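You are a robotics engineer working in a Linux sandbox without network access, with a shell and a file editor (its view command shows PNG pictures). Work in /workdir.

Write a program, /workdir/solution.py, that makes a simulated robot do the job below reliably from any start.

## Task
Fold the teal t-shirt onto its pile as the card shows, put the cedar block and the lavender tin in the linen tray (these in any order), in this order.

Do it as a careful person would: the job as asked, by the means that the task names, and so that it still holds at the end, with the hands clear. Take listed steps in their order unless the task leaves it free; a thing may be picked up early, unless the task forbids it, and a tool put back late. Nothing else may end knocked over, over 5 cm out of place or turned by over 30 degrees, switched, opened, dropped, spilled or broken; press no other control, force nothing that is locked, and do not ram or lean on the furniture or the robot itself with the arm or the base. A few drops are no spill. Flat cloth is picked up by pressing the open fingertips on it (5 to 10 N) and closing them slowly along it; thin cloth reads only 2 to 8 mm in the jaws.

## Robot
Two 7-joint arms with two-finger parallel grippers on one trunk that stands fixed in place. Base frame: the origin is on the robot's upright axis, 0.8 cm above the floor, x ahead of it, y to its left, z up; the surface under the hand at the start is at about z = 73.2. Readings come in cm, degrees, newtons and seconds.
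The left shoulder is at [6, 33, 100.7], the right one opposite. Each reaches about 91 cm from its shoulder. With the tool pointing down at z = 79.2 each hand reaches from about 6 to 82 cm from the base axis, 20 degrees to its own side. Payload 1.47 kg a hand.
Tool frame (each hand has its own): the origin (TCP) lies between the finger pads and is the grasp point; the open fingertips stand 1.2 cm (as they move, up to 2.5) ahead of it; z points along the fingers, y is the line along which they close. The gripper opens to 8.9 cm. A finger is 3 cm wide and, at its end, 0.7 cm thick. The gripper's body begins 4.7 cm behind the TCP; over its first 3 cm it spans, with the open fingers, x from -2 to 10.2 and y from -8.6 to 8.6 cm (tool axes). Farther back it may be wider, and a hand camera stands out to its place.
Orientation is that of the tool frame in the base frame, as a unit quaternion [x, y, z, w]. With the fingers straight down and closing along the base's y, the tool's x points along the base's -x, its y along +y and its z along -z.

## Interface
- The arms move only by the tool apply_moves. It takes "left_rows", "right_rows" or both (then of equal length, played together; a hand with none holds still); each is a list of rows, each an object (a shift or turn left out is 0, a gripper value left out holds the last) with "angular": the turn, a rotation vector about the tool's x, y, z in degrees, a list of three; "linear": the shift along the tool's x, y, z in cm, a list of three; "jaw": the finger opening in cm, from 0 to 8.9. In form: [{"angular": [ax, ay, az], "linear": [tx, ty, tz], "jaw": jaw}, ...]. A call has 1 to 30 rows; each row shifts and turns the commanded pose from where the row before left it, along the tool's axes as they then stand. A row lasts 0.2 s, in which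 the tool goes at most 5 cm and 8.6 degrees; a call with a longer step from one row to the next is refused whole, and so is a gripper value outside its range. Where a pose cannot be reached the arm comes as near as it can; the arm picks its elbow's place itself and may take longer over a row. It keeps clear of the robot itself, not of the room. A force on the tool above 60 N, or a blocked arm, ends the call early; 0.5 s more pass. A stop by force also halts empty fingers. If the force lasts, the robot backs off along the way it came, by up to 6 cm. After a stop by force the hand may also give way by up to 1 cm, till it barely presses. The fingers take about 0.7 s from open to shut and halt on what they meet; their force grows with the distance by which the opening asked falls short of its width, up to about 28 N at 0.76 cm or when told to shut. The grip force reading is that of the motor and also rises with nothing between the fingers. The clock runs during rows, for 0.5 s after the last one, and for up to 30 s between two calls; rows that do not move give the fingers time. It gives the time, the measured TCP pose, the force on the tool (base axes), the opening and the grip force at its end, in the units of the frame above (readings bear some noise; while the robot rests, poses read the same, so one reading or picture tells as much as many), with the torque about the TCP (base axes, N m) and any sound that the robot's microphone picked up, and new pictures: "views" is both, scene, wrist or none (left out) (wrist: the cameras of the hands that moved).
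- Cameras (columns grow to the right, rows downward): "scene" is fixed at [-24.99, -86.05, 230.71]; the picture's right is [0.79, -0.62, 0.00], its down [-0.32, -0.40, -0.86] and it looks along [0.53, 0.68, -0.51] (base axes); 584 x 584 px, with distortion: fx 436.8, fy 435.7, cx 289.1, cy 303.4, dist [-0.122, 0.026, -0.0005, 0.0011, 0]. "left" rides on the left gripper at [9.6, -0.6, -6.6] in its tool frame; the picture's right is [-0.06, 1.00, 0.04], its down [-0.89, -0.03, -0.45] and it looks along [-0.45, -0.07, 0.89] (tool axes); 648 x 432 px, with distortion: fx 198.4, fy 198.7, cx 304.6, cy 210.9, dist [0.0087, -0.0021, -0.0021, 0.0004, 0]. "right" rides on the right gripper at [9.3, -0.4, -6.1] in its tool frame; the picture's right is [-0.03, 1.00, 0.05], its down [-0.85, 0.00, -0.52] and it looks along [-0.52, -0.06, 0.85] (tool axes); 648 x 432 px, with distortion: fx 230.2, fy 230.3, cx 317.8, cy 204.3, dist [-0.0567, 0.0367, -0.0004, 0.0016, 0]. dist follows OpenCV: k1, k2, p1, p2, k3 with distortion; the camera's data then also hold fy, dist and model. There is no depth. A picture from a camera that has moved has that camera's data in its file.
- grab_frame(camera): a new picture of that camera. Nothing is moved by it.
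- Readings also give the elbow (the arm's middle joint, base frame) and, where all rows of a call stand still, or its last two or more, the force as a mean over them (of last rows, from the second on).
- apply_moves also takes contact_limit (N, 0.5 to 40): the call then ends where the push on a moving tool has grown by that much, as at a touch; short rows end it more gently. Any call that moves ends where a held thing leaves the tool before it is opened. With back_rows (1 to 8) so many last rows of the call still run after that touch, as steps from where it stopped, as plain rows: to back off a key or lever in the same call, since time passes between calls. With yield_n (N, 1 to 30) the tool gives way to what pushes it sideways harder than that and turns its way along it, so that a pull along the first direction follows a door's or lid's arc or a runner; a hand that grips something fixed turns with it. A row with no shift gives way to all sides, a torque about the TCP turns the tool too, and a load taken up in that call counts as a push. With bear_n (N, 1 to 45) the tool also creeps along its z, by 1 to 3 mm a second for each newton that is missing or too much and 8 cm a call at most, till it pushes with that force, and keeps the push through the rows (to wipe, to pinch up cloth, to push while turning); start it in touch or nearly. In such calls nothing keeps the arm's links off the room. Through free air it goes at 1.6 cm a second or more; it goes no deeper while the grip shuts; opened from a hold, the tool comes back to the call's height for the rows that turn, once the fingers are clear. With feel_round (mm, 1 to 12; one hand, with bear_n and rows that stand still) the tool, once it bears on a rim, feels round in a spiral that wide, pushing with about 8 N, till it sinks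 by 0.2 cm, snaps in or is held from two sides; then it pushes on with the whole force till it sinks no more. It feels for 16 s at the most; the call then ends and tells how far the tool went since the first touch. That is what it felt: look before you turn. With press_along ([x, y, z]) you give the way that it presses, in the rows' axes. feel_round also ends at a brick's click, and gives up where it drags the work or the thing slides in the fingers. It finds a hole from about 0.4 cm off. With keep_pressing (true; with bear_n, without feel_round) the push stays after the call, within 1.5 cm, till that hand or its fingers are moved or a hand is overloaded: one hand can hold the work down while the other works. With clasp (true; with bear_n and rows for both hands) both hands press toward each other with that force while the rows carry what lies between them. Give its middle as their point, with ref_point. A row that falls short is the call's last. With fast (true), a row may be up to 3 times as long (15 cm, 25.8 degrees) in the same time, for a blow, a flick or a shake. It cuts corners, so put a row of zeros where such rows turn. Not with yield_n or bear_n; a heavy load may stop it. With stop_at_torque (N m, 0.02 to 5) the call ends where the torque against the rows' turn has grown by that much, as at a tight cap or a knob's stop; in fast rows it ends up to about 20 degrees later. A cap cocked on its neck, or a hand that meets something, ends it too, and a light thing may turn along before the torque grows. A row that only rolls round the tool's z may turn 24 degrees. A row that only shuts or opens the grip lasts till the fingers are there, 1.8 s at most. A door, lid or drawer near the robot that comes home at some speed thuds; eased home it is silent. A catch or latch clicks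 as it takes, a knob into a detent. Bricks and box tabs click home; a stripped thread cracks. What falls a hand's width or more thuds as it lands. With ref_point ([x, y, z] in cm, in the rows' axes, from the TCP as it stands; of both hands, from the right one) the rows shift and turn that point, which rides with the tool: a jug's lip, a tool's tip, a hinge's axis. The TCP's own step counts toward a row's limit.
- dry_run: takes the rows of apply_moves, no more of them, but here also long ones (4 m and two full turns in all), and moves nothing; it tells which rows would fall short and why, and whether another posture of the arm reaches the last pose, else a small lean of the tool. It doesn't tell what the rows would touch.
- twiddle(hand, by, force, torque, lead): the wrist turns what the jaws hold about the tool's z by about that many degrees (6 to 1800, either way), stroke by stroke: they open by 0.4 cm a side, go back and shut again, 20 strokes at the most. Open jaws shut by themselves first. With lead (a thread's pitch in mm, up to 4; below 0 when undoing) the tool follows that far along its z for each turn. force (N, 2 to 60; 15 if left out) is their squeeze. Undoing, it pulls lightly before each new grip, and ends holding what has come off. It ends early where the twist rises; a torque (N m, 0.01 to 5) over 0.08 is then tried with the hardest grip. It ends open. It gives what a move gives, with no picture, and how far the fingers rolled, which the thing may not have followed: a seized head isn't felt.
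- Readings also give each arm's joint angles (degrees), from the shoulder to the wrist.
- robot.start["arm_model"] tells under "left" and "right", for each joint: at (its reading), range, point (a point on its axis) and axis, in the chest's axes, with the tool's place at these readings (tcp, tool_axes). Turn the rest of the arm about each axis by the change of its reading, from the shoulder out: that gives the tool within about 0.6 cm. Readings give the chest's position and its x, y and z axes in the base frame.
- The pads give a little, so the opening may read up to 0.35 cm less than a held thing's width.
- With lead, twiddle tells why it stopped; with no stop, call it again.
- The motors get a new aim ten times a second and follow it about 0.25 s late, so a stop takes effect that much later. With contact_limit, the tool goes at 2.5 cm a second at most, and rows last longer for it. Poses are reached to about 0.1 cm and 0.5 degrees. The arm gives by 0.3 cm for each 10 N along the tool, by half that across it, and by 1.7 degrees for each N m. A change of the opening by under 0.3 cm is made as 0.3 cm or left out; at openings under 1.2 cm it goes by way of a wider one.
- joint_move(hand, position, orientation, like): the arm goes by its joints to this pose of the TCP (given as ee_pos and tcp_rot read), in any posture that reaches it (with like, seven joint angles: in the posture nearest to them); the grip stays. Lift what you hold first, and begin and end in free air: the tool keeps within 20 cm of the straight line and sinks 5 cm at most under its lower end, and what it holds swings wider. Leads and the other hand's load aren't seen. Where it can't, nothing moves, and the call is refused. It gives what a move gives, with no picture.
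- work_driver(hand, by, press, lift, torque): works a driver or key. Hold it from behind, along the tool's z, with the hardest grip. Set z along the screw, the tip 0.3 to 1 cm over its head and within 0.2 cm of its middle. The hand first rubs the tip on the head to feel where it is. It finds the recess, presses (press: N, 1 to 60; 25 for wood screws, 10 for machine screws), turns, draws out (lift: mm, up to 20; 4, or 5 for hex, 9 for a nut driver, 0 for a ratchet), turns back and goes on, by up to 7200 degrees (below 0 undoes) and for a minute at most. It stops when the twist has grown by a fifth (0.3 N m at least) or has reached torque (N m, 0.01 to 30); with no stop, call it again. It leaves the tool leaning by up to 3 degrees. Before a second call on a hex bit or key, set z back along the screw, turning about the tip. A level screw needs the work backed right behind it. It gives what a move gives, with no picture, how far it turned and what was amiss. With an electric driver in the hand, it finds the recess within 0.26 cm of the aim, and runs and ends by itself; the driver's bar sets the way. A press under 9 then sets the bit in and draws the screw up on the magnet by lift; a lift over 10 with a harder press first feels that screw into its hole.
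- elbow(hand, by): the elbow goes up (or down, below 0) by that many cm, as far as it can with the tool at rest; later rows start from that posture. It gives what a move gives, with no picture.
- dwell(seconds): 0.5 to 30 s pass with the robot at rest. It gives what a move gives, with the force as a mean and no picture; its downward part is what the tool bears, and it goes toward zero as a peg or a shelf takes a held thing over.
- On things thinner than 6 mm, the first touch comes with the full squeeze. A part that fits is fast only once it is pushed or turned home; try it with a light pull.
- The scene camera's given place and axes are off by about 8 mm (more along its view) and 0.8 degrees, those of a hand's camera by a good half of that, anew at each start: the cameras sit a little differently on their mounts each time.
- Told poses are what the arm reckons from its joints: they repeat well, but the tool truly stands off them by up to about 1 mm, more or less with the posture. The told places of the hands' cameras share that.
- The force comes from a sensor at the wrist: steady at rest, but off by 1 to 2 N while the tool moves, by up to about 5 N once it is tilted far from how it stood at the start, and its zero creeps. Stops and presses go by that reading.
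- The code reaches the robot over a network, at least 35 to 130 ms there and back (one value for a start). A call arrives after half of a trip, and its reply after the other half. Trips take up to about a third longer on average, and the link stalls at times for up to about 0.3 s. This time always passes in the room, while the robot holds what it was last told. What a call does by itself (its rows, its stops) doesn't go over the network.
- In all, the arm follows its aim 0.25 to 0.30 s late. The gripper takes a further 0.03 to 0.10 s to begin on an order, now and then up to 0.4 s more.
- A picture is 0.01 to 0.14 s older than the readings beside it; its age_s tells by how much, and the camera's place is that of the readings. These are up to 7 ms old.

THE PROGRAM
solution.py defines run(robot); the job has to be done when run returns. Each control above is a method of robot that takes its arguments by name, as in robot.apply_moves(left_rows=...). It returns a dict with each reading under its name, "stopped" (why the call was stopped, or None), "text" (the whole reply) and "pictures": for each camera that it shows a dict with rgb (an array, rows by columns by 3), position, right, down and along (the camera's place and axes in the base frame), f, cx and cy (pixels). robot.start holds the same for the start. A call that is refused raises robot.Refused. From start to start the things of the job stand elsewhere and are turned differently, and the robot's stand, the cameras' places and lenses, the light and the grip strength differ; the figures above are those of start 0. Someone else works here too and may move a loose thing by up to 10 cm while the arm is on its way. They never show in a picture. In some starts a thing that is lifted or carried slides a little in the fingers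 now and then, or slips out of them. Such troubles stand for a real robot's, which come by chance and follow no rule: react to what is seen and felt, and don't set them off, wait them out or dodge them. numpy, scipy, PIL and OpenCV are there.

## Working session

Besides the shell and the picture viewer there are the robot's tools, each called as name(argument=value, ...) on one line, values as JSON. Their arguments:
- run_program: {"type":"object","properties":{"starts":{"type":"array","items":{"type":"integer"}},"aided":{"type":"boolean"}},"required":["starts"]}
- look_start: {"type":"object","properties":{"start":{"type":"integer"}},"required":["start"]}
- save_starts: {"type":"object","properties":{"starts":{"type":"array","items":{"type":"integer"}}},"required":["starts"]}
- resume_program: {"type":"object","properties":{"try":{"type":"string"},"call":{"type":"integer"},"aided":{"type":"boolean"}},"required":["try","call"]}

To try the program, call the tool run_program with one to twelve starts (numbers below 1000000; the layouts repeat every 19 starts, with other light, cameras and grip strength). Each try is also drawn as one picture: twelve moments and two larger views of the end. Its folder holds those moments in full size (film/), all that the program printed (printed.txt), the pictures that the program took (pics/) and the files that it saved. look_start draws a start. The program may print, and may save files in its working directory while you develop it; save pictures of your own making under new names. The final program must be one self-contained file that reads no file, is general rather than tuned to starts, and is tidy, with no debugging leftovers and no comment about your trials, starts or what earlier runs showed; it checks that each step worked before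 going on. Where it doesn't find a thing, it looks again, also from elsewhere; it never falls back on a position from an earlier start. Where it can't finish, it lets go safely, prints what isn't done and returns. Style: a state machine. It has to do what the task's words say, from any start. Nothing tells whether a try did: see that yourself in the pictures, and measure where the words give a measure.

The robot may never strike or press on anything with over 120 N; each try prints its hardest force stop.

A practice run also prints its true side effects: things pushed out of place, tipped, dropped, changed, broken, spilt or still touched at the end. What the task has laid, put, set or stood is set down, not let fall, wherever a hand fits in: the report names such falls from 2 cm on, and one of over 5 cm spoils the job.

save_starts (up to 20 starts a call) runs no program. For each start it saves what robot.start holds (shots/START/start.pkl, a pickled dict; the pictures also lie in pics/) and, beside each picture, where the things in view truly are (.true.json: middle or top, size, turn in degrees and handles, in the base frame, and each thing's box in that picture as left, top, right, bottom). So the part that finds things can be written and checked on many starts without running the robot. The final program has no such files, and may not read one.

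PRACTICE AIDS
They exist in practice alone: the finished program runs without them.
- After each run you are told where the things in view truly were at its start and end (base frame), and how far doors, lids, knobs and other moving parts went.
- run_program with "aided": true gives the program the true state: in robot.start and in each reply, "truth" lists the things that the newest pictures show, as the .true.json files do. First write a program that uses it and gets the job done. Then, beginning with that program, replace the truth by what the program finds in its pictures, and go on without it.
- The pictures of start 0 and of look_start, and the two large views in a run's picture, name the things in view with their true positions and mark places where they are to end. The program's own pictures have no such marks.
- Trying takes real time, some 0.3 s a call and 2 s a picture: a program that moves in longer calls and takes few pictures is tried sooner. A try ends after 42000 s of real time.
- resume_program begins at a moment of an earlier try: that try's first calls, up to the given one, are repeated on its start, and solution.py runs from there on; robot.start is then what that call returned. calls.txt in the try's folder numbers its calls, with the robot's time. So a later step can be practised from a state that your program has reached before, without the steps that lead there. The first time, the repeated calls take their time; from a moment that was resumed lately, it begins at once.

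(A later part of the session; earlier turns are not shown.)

View /workdir/view/a.png

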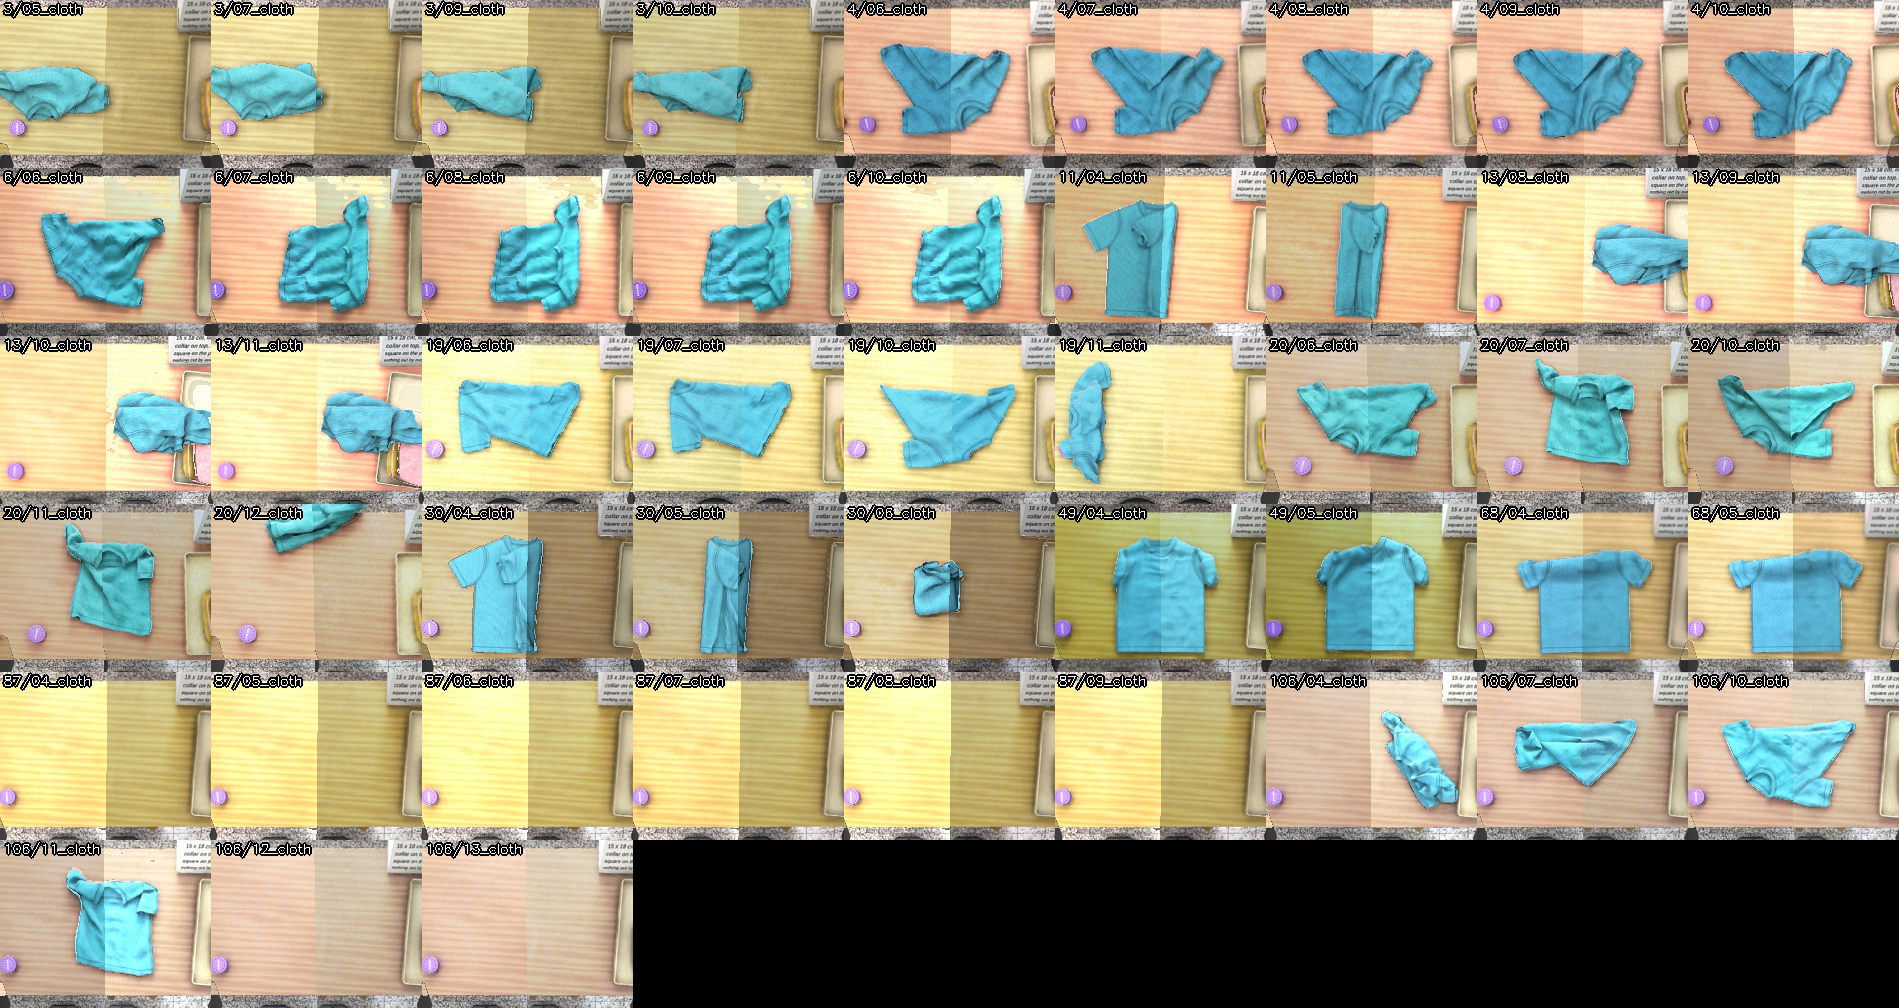

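```bash
cd /workdir; ls; ls src dev runs | head -80; wc -l src/*.py; cat src/a_base.py
```

```text
__pycache__
dev
pics
runs
shots
solution.py
src
start0
view
dev:
base.py
build.sh
cam.py
e1.py
e2.py
e3.py
e4.py
e5.py
fv.py
kin.py
kv.py
lg.sh
lib.py
m.sh
mo.py
mock.py
ms.py
off.py
sheet.py
t1.py
t2.py
t3.py
z10.py

runs:
002_start11
003_start0
005_start0
006_start1
006_start11
006_start30
006_start49
007_start11
007_start30
007_start49
007_start68
007_start87
008_start0
008_start1
008_start12
008_start13
008_start15
008_start16
008_start2
008_start4
008_start5
008_start6
008_start7
008_start8
009_start0
009_start1
009_start106
009_start11
009_start13
009_start2
009_start3
009_start30
009_start4
009_start5
009_start7
009_start87
009_start9
010_start0
010_start1
010_start11
010_start13
010_start2
010_start30
010_start5
010_start7
011_start0
011_start1
011_start2
012_start106
012_start11
012_start13
012_start19
012_start20
  245 src/a_base.py
  244 src/b_eyes.py
  134 src/c_shirt.py
  433 src/d_job.py
   19 src/z_dev.py
 1075 total
"""Folds the teal t-shirt onto its pile, then puts the cedar block and the lavender tin in the tray.

Lengths are in cm, angles in degrees and places in the base frame. Poses of a hand are those of its
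fingertips. The job is a state machine (class Job): each state looks, acts and names the next state.
"""
from collections import Counter, namedtuple
import os, pickle, time  #D

import cv2
import numpy as np
from scipy import ndimage
from scipy.optimize import least_squares, minimize
from scipy.spatial.transform import Rotation

HANDS = ("left", "right")
SIDE = {"left": 1, "right": -1}
OTHER = {"left": "right", "right": "left"}
UP = np.array([0.0, 0.0, 1.0])
WIDE = 8.9                  # the jaws' widest opening
FINGER_HALF_WIDTH = 1.45
FINGER_LENGTH = 2.5         # from the TCP to the tips of nearly shut fingers
CAMERA_MOUNT = np.array([9.5, 0.0, -6.4])
CAMERA_DOWN_TILT = 29       # the tilt at which a hand's camera looks straight down
EASY_STRETCH = 61.0
FULL_STRETCH = 63.5
ELBOW_UP = [20, 20, 0, 100, 0, 50, 0]
ROUGH_TABLE_Z = 73.7
T0 = time.time()  #D
START = int(os.getcwd().split('start')[-1].split('_')[0]) if 'start' in os.getcwd() else -1  #D
np.set_printoptions(precision=1, suppress=True, linewidth=200)  #D
KEPT = [0]  #D
def keep(name, thing):  #D
    KEPT[0] += 1; print('  keep', KEPT[0], name)  #D
    import __main__  #D
    for k, v in list(globals().items()):  #D
        if isinstance(v, type) and v.__module__ == '<run_path>': v.__module__ = '__main__'; setattr(__main__, k, v)  #D
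    if START >= 0: pickle.dump(thing, open(f'k{KEPT[0]:03d}_{name}.pkl', 'wb'))  #D


class Hitch(Exception):
    """A step did not go as planned."""


# ---------------------------------------------------------------- geometry

def turn(axis, degrees):
    return Rotation.from_euler(axis, degrees, degrees=True).as_matrix()


def heading(degrees):
    return np.array([np.cos(np.radians(degrees)), np.sin(np.radians(degrees))])


def bearing(vector):
    return float(np.degrees(np.arctan2(vector[1], vector[0])))


def wrap(degrees, period=360.0):
    return (degrees + period / 2) % period - period / 2


def length(vector):
    return float(np.linalg.norm(vector))


def unit(vector):
    return np.asarray(vector, float) / max(length(vector), 1e-9)


def at(xy, z):
    return np.array([xy[0], xy[1], z], float)


def blend(axes, other, share):
    """The orientation that lies this share of the way from one to the other."""
    return axes @ Rotation.from_rotvec(Rotation.from_matrix(axes.T @ other).as_rotvec() * share).as_matrix()


class Frame:
    """A level frame with coordinates (ahead, left)."""

    def __init__(self, origin, yaw):
        self.origin = np.array(origin[:2], float)
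        self.yaw = float(yaw)
        self.axes = np.array([heading(yaw), heading(yaw + 90)])
        self.ahead, self.left = self.axes

    def world(self, local):
        return self.origin + np.asarray(local, float) @ self.axes

    def local(self, world):
        return (np.asarray(world, float)[..., :2] - self.origin) @ self.axes.T


# ---------------------------------------------------------------- the arms

Goal = namedtuple("Goal", "tip axes jaw", defaults=(None, None, None))


def aim(yaw, tilt):
    """Tool axes with the fingers tilted from straight down toward yaw, and the camera on that side."""
    return turn("z", yaw) @ turn("y", -tilt) @ np.diag([1.0, -1.0, -1.0])


def tip_offset(axes):
    """From the TCP to the lowest edge of the fingertips."""
    return axes @ [-FINGER_HALF_WIDTH * np.clip(axes[2, 0] / 0.4, -1, 1), 0, FINGER_LENGTH]


def shoulder(hand):
    return np.array([6.0, 33.0 * SIDE[hand], 100.7])


def outward(hand, place):
    """The bearing of a place from a hand's shoulder."""
    return bearing(np.asarray(place)[:2] - shoulder(hand)[:2])


def stretch(hand, tip, axes):
    """How far the upper arm and the forearm have to span for this pose."""
    wrist = tip - tip_offset(axes) - 24.7 * axes[:, 2] - shoulder(hand)
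    along = wrist @ axes[:, 2]
    return float(np.hypot(along, np.sqrt(max(wrist @ wrist - along ** 2, 0)) - 7.6))


def reaching(hand, tip, yaw, least=0, most=55):
    """The axes of this yaw with the least tilt at which the hand reaches the place with ease."""
    choices = [aim(yaw, tilt) for tilt in np.arange(least, most + 1, 2.5)]
    spans = np.array([stretch(hand, tip, axes) for axes in choices])
    return choices[int(np.argmax(spans <= max(EASY_STRETCH, spans.min() + 0.5)))]


def camera_at(place, yaw=0, tilt=CAMERA_DOWN_TILT):
    """The goal that brings a hand's camera to this place, with the fingers out of the way."""
    axes = aim(yaw, tilt)
    return Goal(np.asarray(place, float) - axes @ CAMERA_MOUNT + tip_offset(axes), axes, WIDE)


class Leg:
    """A straight move of one or both hands to their goals; with ramp the jaws move evenly along it."""

    def __init__(self, goals, rows=1, step=4.8, ramp=False):
        self.goals, self.rows, self.step, self.ramp = goals, rows, step, ramp


class Arms:
    """Moves the hands through legs and keeps the newest readings."""

    def __init__(self, robot):
        self.robot = robot
        self.reply = robot.start
        self.jaw = dict.fromkeys(HANDS, WIDE)
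        self.sunk = dict.fromkeys(HANDS, 0.0)   # how far a pressing hand's aim lies under its place

    def axes(self, hand):
        return Rotation.from_quat(self.reply[hand + "_tcp_rot"]).as_matrix()

    def tip(self, hand):
        return np.array(self.reply[hand + "_ee_pos"], float) + tip_offset(self.axes(hand))

    def gap(self, hand):
        return float(self.reply[hand + "_finger_gap"])

    def force(self, hand):
        return np.array(self.reply[hand + "_force"], float)

    def _tracks(self, legs, coarse=False):
        """For each hand that the legs name, its poses row by row, from where it is aimed now."""
        tracks = {hand: [Goal(self.tip(hand) - self.sunk[hand] * UP, self.axes(hand), self.jaw[hand])]
                  for hand in HANDS if any(hand in leg.goals for leg in legs)}
        for leg in legs:
            count, ends = leg.rows, {}
            for hand, track in tracks.items():
                now = track[-1]
                end = Goal(*(old if new is None else new for old, new in zip(now, leg.goals.get(hand, Goal()))))
                angle = Rotation.from_matrix(now.axes.T @ end.axes).magnitude()
                count = max(count, int(np.ceil(max((length(end.tip - now.tip) + 6 * angle) / leg.step,
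                                                   np.degrees(angle) / 8.4))))
                ends[hand] = now, end
            count = 1 if coarse else count
            for hand, (now, end) in ends.items():
                for share in np.arange(1, count + 1) / count:
                    jaw = now.jaw + (end.jaw - now.jaw) * share if leg.ramp else end.jaw
                    tracks[hand].append(Goal(now.tip + (end.tip - now.tip) * share,
                                             blend(now.axes, end.axes, share), jaw))
        return tracks

    @staticmethod
    def _rows(track):
        rows = []
        for now, then in zip(track, track[1:]):
            shift = (then.tip - tip_offset(then.axes)) - (now.tip - tip_offset(now.axes))
            row = {"linear": (now.axes.T @ shift).tolist(),
                   "angular": Rotation.from_matrix(now.axes.T @ then.axes).as_rotvec(degrees=True).tolist()}
            if then.jaw != now.jaw:
                row["jaw"] = float(np.clip(then.jaw, 0, WIDE))
            rows.append(row)
        return rows

    def move(self, *legs, **options):
        """Plays the legs. Tells whether a touch that was asked for ended them; any other stop is a hitch."""
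        tracks = self._tracks(legs)
        count = len(next(iter(tracks.values()))) - 1
        t = self.reply['time_s']  #D
        for first in range(0, count, 30):
            parts = {hand: track[first:first + 31] for hand, track in tracks.items()}
            try:
                self.reply = self.robot.apply_moves(
                    **{hand + "_rows": self._rows(part) for hand, part in parts.items()}, **options)
            except self.robot.Refused as refusal:
                raise Hitch(f"a move was refused: {refusal}") from refusal
            self.show(count, t)  #D
            for hand, part in parts.items():
                self.jaw[hand] = part[-1].jaw
                self.sunk[hand] = 0.4 if "bear_n" in options else 0.0
            if self.reply["stopped"] and "contact_limit" in options:
                return True
            if self.reply["stopped"] or "out of reach" in self.reply["text"]:
                raise Hitch(self.reply["stopped"] or "a pose was out of reach")
        return False

    def can_move(self, *legs):
        """Whether the arms reach every pose of these legs without meeting each other."""
        rows = {hand + "_rows": self._rows(track) for hand, track in self._tracks(legs, coarse=True).items()}
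        try:
            return "fall short" not in self.robot.dry_run(**rows)["text"]
        except self.robot.Refused:
            return False

    def show(self, count, t):  #D
        import inspect; L = self.reply; f = inspect.currentframe().f_back.f_back  #D
        print(f"  {f.f_code.co_name} n{count} dt{L['time_s']-t:.1f} t{L['time_s']:.0f} r{time.time()-T0:.0f}", *[f"| {h[0]} {self.tip(h)} F{self.force(h)} {self.gap(h)}" for h in HANDS], 'STOP ' + L['stopped'][:70] if L['stopped'] else '')  #D
        for l in L['text'].split('\n'):  #D
            if not l.startswith(('time_s', 'left_', 'right_', 'chest', 'head pan', 'stopped', 'left joints', 'right joints', 'pictures')): print('     !', l[:220])  #D
    def swing(self, hand, goal):
        """Brings an arm to a goal by its joints, in the posture that leaves it the most room."""
        try:
            self.reply = self.robot.joint_move(
                hand=hand, position=(goal.tip - tip_offset(goal.axes)).tolist(),
                orientation=Rotation.from_matrix(goal.axes).as_quat().tolist(), like=ELBOW_UP)
        except self.robot.Refused as refusal:
            raise Hitch(f"a move by the joints was refused: {refusal}") from refusal
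        self.sunk[hand] = 0.0
```

```bash
cd /workdir; cat src/b_eyes.py
```

```text
# ---------------------------------------------------------------- pictures

class Patch:
    """A rectangle of a frame, seen from above as an image whose top is ahead."""

    def __init__(self, frame, ahead, left, scale):
        self.frame, self.scale = frame, scale
        self.corner = np.array([ahead[1], left[1]], float)
        self.shape = (int((ahead[1] - ahead[0]) * scale), int((left[1] - left[0]) * scale))
        self.places = self.world(np.stack(np.meshgrid(np.arange(self.shape[1]), np.arange(self.shape[0])), -1))

    @classmethod
    def around(cls, place, radius, scale, yaw=0):
        return cls(Frame(place, yaw), (-radius, radius), (-radius, radius), scale)

    def world(self, pixels):
        return self.frame.world(self.corner - np.asarray(pixels, float)[..., ::-1] / self.scale)

    def pixels(self, world):
        return ((self.corner - self.frame.local(world)) * self.scale)[..., ::-1]

    def sample(self, image, world):
        pixels = self.pixels(world)
        values = ndimage.map_coordinates(np.asarray(image, np.float32), pixels.reshape(-1, 2).T[::-1], order=1)
        return values.reshape(pixels.shape[:-1])

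    def blobs(self, mask, least):
        """The connected parts of a mask of at least this area, largest first."""
        count, labels, stats, _ = cv2.connectedComponentsWithStats(mask.astype(np.uint8))
        order = sorted(range(1, count), key=lambda index: -stats[index, cv2.CC_STAT_AREA])
        return [labels == index for index in order if stats[index, cv2.CC_STAT_AREA] >= least * self.scale ** 2]

    def outline(self, mask):
        contours, _ = cv2.findContours(mask.astype(np.uint8), cv2.RETR_EXTERNAL, cv2.CHAIN_APPROX_NONE)
        return self.world(max(contours, key=cv2.contourArea)[:, 0])

    def depth(self, mask):
        """How far inside the mask each pixel lies; below zero outside it."""
        inside, outside = (cv2.distanceTransform(part.astype(np.uint8), cv2.DIST_L2, 5) for part in (mask, ~mask))
        return np.where(mask, inside - 0.5, 0.5 - outside) / self.scale


class View:
    """A picture with its camera's place, set right by the error (shift, turn) of that camera's mount."""

    def __init__(self, picture, error=np.zeros(6), white=np.ones(3)):
        told = np.array([picture["right"], picture["down"], picture["along"]], float).T
        self.position = np.array(picture["position"], float) + told @ error[:3]
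        self.axes = told @ Rotation.from_rotvec(error[3:], degrees=True).as_matrix()
        self.focal = np.array([picture["f"], picture.get("fy", picture["f"])], float)
        self.centre = np.array([picture["cx"], picture["cy"]], float)
        self.distortion = np.array(picture.get("dist", np.zeros(5)), float)
        self.rgb, self.white = np.asarray(picture["rgb"], np.uint8), white

    def project(self, points):
        local = (points - self.position) @ self.axes
        x, y = (local[..., axis] / np.maximum(local[..., 2], 1e-3) for axis in (0, 1))
        k1, k2, p1, p2, k3 = self.distortion
        r2 = x * x + y * y
        gain = 1 + r2 * (k1 + r2 * (k2 + r2 * k3))
        pixels = np.stack([x * gain + 2 * p1 * x * y + p2 * (r2 + 2 * x * x),
                           y * gain + p1 * (r2 + 2 * y * y) + 2 * p2 * x * y], -1) * self.focal + self.centre
        pixels[(r2 > 9) | (1 + r2 * (3 * k1 + r2 * (5 * k2 + 7 * r2 * k3)) < 0.1)] = -1e4
        return pixels

    def rays(self, pixels):
        """The directions of these pixels in the camera's own axes."""
        lens = np.array([[self.focal[0], 0, self.centre[0]], [0, self.focal[1], self.centre[1]], [0, 0, 1]])
        flat = cv2.undistortPointsIter(np.array(pixels, float).reshape(-1, 1, 2), lens, self.distortion,
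                                       None, None, (3, 40, 1e-6)).reshape(-1, 2)
        rays = np.column_stack([flat, np.ones(len(flat))])
        return rays / np.linalg.norm(rays, axis=1, keepdims=True)

    def top(self, patch, z):
        """The patch at this height in true colours; black where the picture does not show it."""
        pixels = self.project(np.dstack([patch.places, np.full(patch.shape, z)])).astype(np.float32)
        image = cv2.remap(self.rgb, pixels, None, cv2.INTER_CUBIC, borderMode=cv2.BORDER_REPLICATE)
        seen = np.all((pixels >= 0) & (pixels <= np.array(self.rgb.shape[1::-1]) - 1), axis=-1)
        levels = np.arange(256.0)[:, None, None]
        balance = levels / self.white ** (1 - (levels / 255) ** 10)      # what is overexposed stays so
        return cv2.LUT(image, balance.astype(np.float32)) * seen[..., None]


def colour_cast(picture):
    """A camera's colour cast, from the grey floor in the lower half of a picture."""
    rgb = cv2.blur(np.asarray(picture["rgb"], np.uint8), (7, 7))
    floor = rgb[len(rgb) // 2:].reshape(-1, 3).astype(float)
    floor = floor[(floor.min(axis=1) > 50) & (floor.max(axis=1) < 245)]
    return np.median(floor / floor.mean(axis=1, keepdims=True), axis=0) if len(floor) else np.ones(3)


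def mount_errors(shots):
    """The errors of the cameras' mounts at which the rays to the same spots in several pictures meet."""
    sift = cv2.SIFT_create(1500, contrastThreshold=0.015, enable_precise_upscale=True)
    features = []
    for _, picture in shots:
        view = View(picture)
        spots, marks = sift.detectAndCompute(cv2.cvtColor(view.rgb, cv2.COLOR_RGB2GRAY), None)
        features.append((view.rays([spot.pt for spot in spots]), marks))
    pairs = np.array([(i, j, *features[i][0][best.queryIdx], *features[j][0][best.trainIdx])
                      for i in range(len(shots)) for j in range(i)
                      for best, second in cv2.BFMatcher().knnMatch(features[i][1], features[j][1], 2)
                      if best.distance < 0.8 * second.distance])
    first, second = pairs[:, :2].astype(int).T

    def meeting(errors):
        """By how many pixels the rays of each pair miss each other, and how far off and how high they meet."""
        views = [View(picture, errors.reshape(2, 6)[HANDS.index(hand)]) for hand, picture in shots]
        axes, origins = np.array([view.axes for view in views]), np.array([view.position for view in views])
        one = np.einsum("nij,nj->ni", axes[first], pairs[:, 2:5])
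        two = np.einsum("nij,nj->ni", axes[second], pairs[:, 5:8])
        base, normal = origins[second] - origins[first], np.cross(one, two)
        miss = (base * normal).sum(1) / np.sqrt((np.cross(base, one) ** 2 + np.cross(base, two) ** 2).sum(1))
        distance = (np.cross(base, two) * normal).sum(1) / ((normal ** 2).sum(1) + 1e-9)
        return 230 * miss, distance, origins[first, 2] + one[:, 2] * distance

    errors = np.zeros(12)
    for limit, scale in ((12, 2), (1.5, 0.3)):
        miss, distance, height = meeting(errors)
        sound = (np.abs(miss) < limit) & (distance > 15) & (height > -15)
        weight = np.where(height[sound] > ROUGH_TABLE_Z - 10, 1.0, 0.3)
        errors = least_squares(lambda trial: np.concatenate([meeting(trial)[0][sound] * weight, 0.8 * trial]),
                               errors, loss="soft_l1", f_scale=scale, max_nfev=15).x
    return dict(zip(HANDS, errors.reshape(2, 6)))


# ---------------------------------------------------------------- finding things

def coloured(image, hue, spread, saturation):
    hsv = cv2.cvtColor(cv2.GaussianBlur(image, (0, 0), 1.0), cv2.COLOR_RGB2HSV)
    return (np.abs(wrap(hsv[..., 0] - hue)) < spread) & (hsv[..., 1] > saturation) & (hsv[..., 2] > 25)


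def is_teal(image):
    return coloured(image, 178, 37, 0.22)


def is_wood(image):
    return coloured(image, 45, 45, 0.13) & (image[..., 0] > 90)


def is_pink(image):
    return coloured(image, 345, 35, 0.09)


def is_lavender(image):
    return coloured(image, 275, 35, 0.15)


def box_of(points):
    """The frame (long side ahead) and the size of the least rectangle round these points."""
    centre, size, yaw = cv2.minAreaRect(np.asarray(points, np.float32))
    return Frame(centre, yaw if size[0] >= size[1] else yaw + 90), np.sort(size)[::-1]


def strongest_step(patch, image, origin, yaw, offsets, half_length):
    """Among straight lines across this heading, the offset and size of the greatest rise of the image."""
    grid = np.stack(np.meshgrid(offsets, np.linspace(-half_length, half_length, 40), indexing="ij"), -1)
    frame = Frame(origin, yaw)
    rise = patch.sample(image, frame.world(grid + [0.25, 0])) - patch.sample(image, frame.world(grid - [0.25, 0]))
    steps = np.sort(rise, axis=1)[:, 6:-6].mean(axis=1)
    return float(offsets[np.argmax(steps)]), float(steps.max())


def find_table_edge(views, z):
    """A frame on the table's near edge that heads across the table."""
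    patch = Patch(Frame((0, 0), 0), (25, 75), (-40, 40), 4)
    tops = [view.top(patch, z) for view in views]
    warmth = cv2.GaussianBlur(sum((top[..., 0] - top[..., 2]) / (top[..., 0] + 30) for top in tops), (0, 0), 1.5)
    yaw, (offset, _) = max(((yaw, strongest_step(patch, warmth, (0, 0), yaw, np.arange(35, 65, 0.25), 28))
                            for yaw in np.arange(-20, 20.1, 0.5)), key=lambda found: found[1][1])
    return Frame(offset * heading(yaw), yaw)


Pile = namedtuple("Pile", "frame size top")       # the frame heads toward the collar
Tray = namedtuple("Tray", "frame size")           # its inside; the frame heads away from the robot
Thing = namedtuple("Thing", "frame size")         # the frame heads along the long side


def find_pile(view, patch, top, yaw):
    """The pile whose top is at this height; its collar is at the end that shows seams."""
    image = view.top(patch, top - 0.7)
    blobs = patch.blobs(ndimage.binary_opening(ndimage.binary_fill_holes(is_pink(image)), iterations=2), 150)
    blobs = [blob for blob in blobs if box_of(patch.outline(blob))[1][0] < 24]
    if not blobs:
        return None
    mask = ndimage.binary_fill_holes(blobs[0])
    points = patch.places[mask][::7]
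    middle = points.mean(axis=0)
    frame = max((Frame(middle, yaw + off) for off in np.arange(-30, 30.1, 0.5)),
                key=lambda trial: patch.sample(mask, trial.world(trial.local(points) * [1, -1])).sum())
    outline = frame.local(patch.outline(mask))
    frame = Frame(frame.world((outline.min(axis=0) + outline.max(axis=0)) / 2), frame.yaw)
    grey = cv2.GaussianBlur(image.mean(axis=2), (0, 0), 1.5)
    end = np.stack(np.meshgrid(np.arange(1.5, 6.5, 0.2), np.arange(-2.5, 2.6, 0.5)), -1)
    seams = [np.abs(np.diff(patch.sample(grey, frame.world(way * end)).mean(axis=0), 2)).sum() for way in (1, -1)]
    return Pile(Frame(frame.origin, frame.yaw + 180 * (seams[1] > 1.5 * seams[0])), np.ptp(outline, axis=0), top)


def find_tray(view, z, middle, yaw):
    """The tray round this place, by the step from its shaded inner walls to its bright rim."""
    patch = Patch.around(middle, 30, 8)
    brightness = np.log(view.top(patch, z + 2.2)[..., 1] + 20)
    reaches = (np.arange(9, 26, 0.1), np.arange(9, 16, 0.1)) * 2
    yaw, walls = max(((trial, np.array([strongest_step(patch, brightness, middle, trial + 90 * side, reach, 9)
                                        for side, reach in enumerate(reaches)]))
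                      for trial in yaw + np.arange(-15, 15.1, 1.0)), key=lambda found: found[1][:, 1].sum())
    far, left, near, right = walls[:, 0]
    centre = Frame(middle, yaw).world([(far - near) / 2, (left - right) / 2])
    return Tray(Frame(centre, yaw), np.array([far + near, left + right]))


def find_tin(view, patch, z, allowed):
    mask = ndimage.binary_fill_holes(is_lavender(view.top(patch, z + 1.4)) & allowed)
    for blob in patch.blobs(mask, 6):
        centre, radius = cv2.minEnclosingCircle(patch.outline(blob).astype(np.float32))
        if 1.8 < radius < 4.2:
            return Thing(Frame(centre, 0), np.full(2, 2 * radius))
    return None


def find_block(view, patch, z, allowed):
    """The block is the sharp-edged oblong that is redder than the wood round it."""
    top = view.top(patch, z + 1.4)
    smooth = cv2.GaussianBlur(top, (0, 0), 0.12 * patch.scale) + 10
    redness = np.log(smooth[..., 0] / smooth[..., 1]) - 0.3 * np.log(smooth[..., 1])
    warm = coloured(top, 25, 45, 0.1) & allowed
    if not warm.any():
        return None
    found, best = None, 0.03
    for level in np.median(redness[warm]) + np.arange(0.03, 0.5, 0.025):
        mask = ndimage.binary_opening((redness > level) & warm, iterations=max(1, int(0.3 * patch.scale)))
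        for blob in patch.blobs(mask, 8):
            frame, size = box_of(patch.outline(blob))
            filled = ndimage.binary_fill_holes(blob).sum() / patch.scale ** 2 / np.prod(size + 1 / patch.scale)
            if 4.5 < size[0] < 8.5 and 1.6 < size[1] < 5.2 and filled > 0.75:
                depth = patch.depth(blob)
                inner, outer = (depth > 0) & (depth < 0.5), (depth < 0) & (depth > -0.5)
                score = (np.median(redness[inner]) - np.percentile(redness[outer], 70)) * filled ** 3
                if score > best and warm[outer].mean() > 0.6:
                    found, best = Thing(frame, size), score
    return found
```

```bash
cd /workdir; cat src/c_shirt.py src/z_dev.py
```

```text
# ---------------------------------------------------------------- the shirt

# The shirt's outline as (from the hem toward the collar, from its middle line).
HALF_OUTLINE = np.array([(0, 13.3), (20.5, 13.3), (19, 17), (26, 21.2), (27, 20.5), (32.1, 10.8), (34.1, 6),
                         (35.3, 4.6), (34.4, 1.8)])
OUTLINE = np.vstack([HALF_OUTLINE, HALF_OUTLINE[::-1] * [1, -1]])
PATTERN = Patch(Frame((0, 0), 0), (-12, 48), (-34, 34), 4)
PATTERN_MASK = cv2.fillPoly(np.zeros(PATTERN.shape, np.uint8), [PATTERN.pixels(OUTLINE).round().astype(int)], 1) > 0
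PATTERN_DEPTH = PATTERN.depth(PATTERN_MASK) - 0.125
PATTERN_RIM = PATTERN.outline(PATTERN_MASK)[::4]
PATTERN_MIDDLE = PATTERN.places[PATTERN_MASK].mean(axis=0)
SHIRT_AREA = cv2.contourArea(OUTLINE.astype(np.float32))


class Cloth:
    """The teal cloth as seen from above: what some view shows as teal and none as bare table."""

    def __init__(self, views, patch, z):
        tops = [view.top(patch, z) for view in views]
        mask = np.any([is_teal(top) for top in tops], axis=0) & ~np.any([is_wood(top) for top in tops], axis=0)
        blobs = patch.blobs(mask, 25)
        if not blobs:
            raise Hitch("the shirt is not in view")
        self.views, self.patch, self.z = views, patch, z
        self.mask = ndimage.binary_fill_holes(blobs[0])
        self.points = patch.places[self.mask]
        self.middle = self.points.mean(axis=0)
        self.area = len(self.points) / patch.scale ** 2
        self.rim = patch.outline(self.mask)
        self._depth = patch.depth(self.mask)

    def depth(self, places):
        return self.patch.sample(self._depth + 20, places) - 20

    def corner(self, near, out, radius=3.5):
        """Of the cloth near a place, the point that lies farthest in this direction."""
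        distance = np.linalg.norm(self.points - near, axis=1)
        close = self.points[distance < max(radius, distance.min() + 2)]
        return close[close @ out > (close @ out).max() - 0.25].mean(axis=0)

    def way_out(self, place, radius=5):
        """The direction in which the cloth points at this place of its rim."""
        points = self.points[::7]
        return unit(place - points[np.linalg.norm(points - place, axis=1) < radius].mean(axis=0))

    def pointedness(self, places):
        """How good a tip the rim makes at each of these places: sharp, but with enough cloth to pinch."""
        ring = 3 * np.array([heading(angle) for angle in range(0, 360, 10)])
        flesh = np.array([self.depth(place - 2.7 * self.way_out(place)) for place in places])
        return (self.depth(places[:, None] + ring) < 0).mean(axis=1) - 0.5 * (flesh < 0.6)

    def edge(self, inside, out):
        """Where the cloth ends on the way from a place inside it in this direction."""
        line = inside + np.arange(0, 45, 0.05)[:, None] * out
        return line[np.argmax(self.depth(line) < 0)]


def pattern_depth(points):
    return PATTERN.sample(PATTERN_DEPTH + 15, points) - 15


class Lie:
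    """How the shirt lies: its frame (x, y, yaw) and the line (bearing, offset) beyond which it is folded over."""

    def __init__(self, values):
        self.values = np.array(values, float)
        self.frame = Frame(values[:2], values[2])
        self.normal, self.offset = heading(values[3]), values[4]

    def beyond(self, points):
        return (np.asarray(points) - PATTERN_MIDDLE) @ self.normal - self.offset

    def opposite(self, points):
        return points - 2 * self.beyond(points)[..., None] * self.normal

    def place(self, points):
        """Where these points of the pattern lie on the table."""
        return self.frame.world(points - 2 * np.maximum(self.beyond(points), 0)[..., None] * self.normal)

    def depth(self, places):
        points = self.frame.local(places)
        return np.minimum(-self.beyond(points), np.maximum(pattern_depth(points), pattern_depth(self.opposite(points))))

    def is_bare(self, point):
        """Whether the fold leaves this point of the pattern clear of the other part."""
        return abs(self.beyond(point)) > 1.5 and pattern_depth(self.opposite(point)) < -2.0

    def gaps(self, cloth):
        """How far the cloth's rim is from this outline, and how far the pattern sticks out of the cloth."""
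        return np.concatenate([self.depth(cloth.rim[::5]), np.minimum(cloth.depth(self.place(PATTERN_RIM)), 0)])


def fit_lie(cloth, folded):
    """The flat, or the once folded, lie that fits the cloth best, and the mean gap between their outlines."""
    folds = [(angle, offset) for angle in range(0, 360, 15) for offset in (1, 4, 8, 12)] if folded else [(0, 99)]
    yaws = np.arange(0, 360, 12)
    rims = np.array([Frame(cloth.middle, yaw).local(cloth.rim[::12]) for yaw in yaws])
    grid = PATTERN.places[::6, ::6]
    guesses = []
    for fold in folds:
        lie = Lie((0, 0, 0, *fold))
        covered = grid[lie.depth(grid) > 0]
        middle = covered.mean(axis=0)
        misfits = np.abs(lie.depth(rims + middle)).mean(axis=1) + abs(len(covered) * 2.25 - cloth.area) / 200
        guesses += [(misfits[i], (*(cloth.middle - Frame((0, 0), yaws[i]).world(middle)), yaws[i], *fold))
                    for i in np.argsort(misfits)[:2]]

    def gaps(values):
        return Lie(values).gaps(cloth)

    def slopes(values):
        return np.column_stack([(gaps(values + step) - gaps(values - step)) / 0.4 for step in 0.2 * np.eye(5)])

    best = min((least_squares(gaps, values, slopes, loss="cauchy", f_scale=0.8, x_scale=[1, 1, 3, 3, 1], max_nfev=12)
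                for _, values in sorted(guesses)[:8]), key=lambda fit: fit.cost)
    return Lie(best.x), float(np.abs(best.fun).mean())


def neckline_strength(cloth, lie):
    """How plainly the deep seam of the front's neckline shows."""
    angles = np.radians(np.linspace(-52, 52, 27))
    spokes = np.column_stack([-np.cos(angles), np.sin(angles)])
    shifts = np.stack(np.meshgrid(np.arange(-1.6, 1.3, 0.1), np.arange(-1.5, 1.6, 0.25)), -1).reshape(-1, 1, 2)
    patch = Patch.around(lie.place(np.array([31.0, 0])), 10, 10)
    strengths = []
    for view in cloth.views:
        shade = cv2.GaussianBlur(np.log(view.top(patch, cloth.z).mean(axis=2) + 10), (0, 0), 1.0)
        for radius in (4.6, 5.4, 6.4):
            inner, seam, outer = (patch.sample(shade, lie.place([29 + radius, 0] + shifts + (radius + off) * spokes))
                                  for off in (-0.55, 0, 0.55))
            strengths.append(np.percentile(np.minimum(inner, outer) - seam, 35, axis=1).max())
    return float(max(strengths))


def run(robot):
    global SHOULDER
    import traceback
    j = Job(robot); state = j.survey; n = 0
    try:
        while state and n < 16 and time.time() - T0 < 1300:
            print('STATE', state.__name__, 't', j.arms.reply['time_s']); n += 1
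            try:
                was, state = state, state()
                if was == j.inspect and START in (11, 30): state = j.fold_sides if n == 2 else None
                if was == j.inspect and START in (49, 68, 87):
                    if n > 5 or not j.lie: break
                    j.face_down = None; state = j.spread
                    j.mark = {49: SHOULDER, 68: (np.array([28.8, 17.0]), SHOULDER[1]), 87: HEM_CORNER}[START]
            except Hitch as e:
                print('HITCH', e); state = j.recover
    except Exception as e:
        print('CRASH', traceback.format_exc(-3))
    print(' ' * 2500)
```

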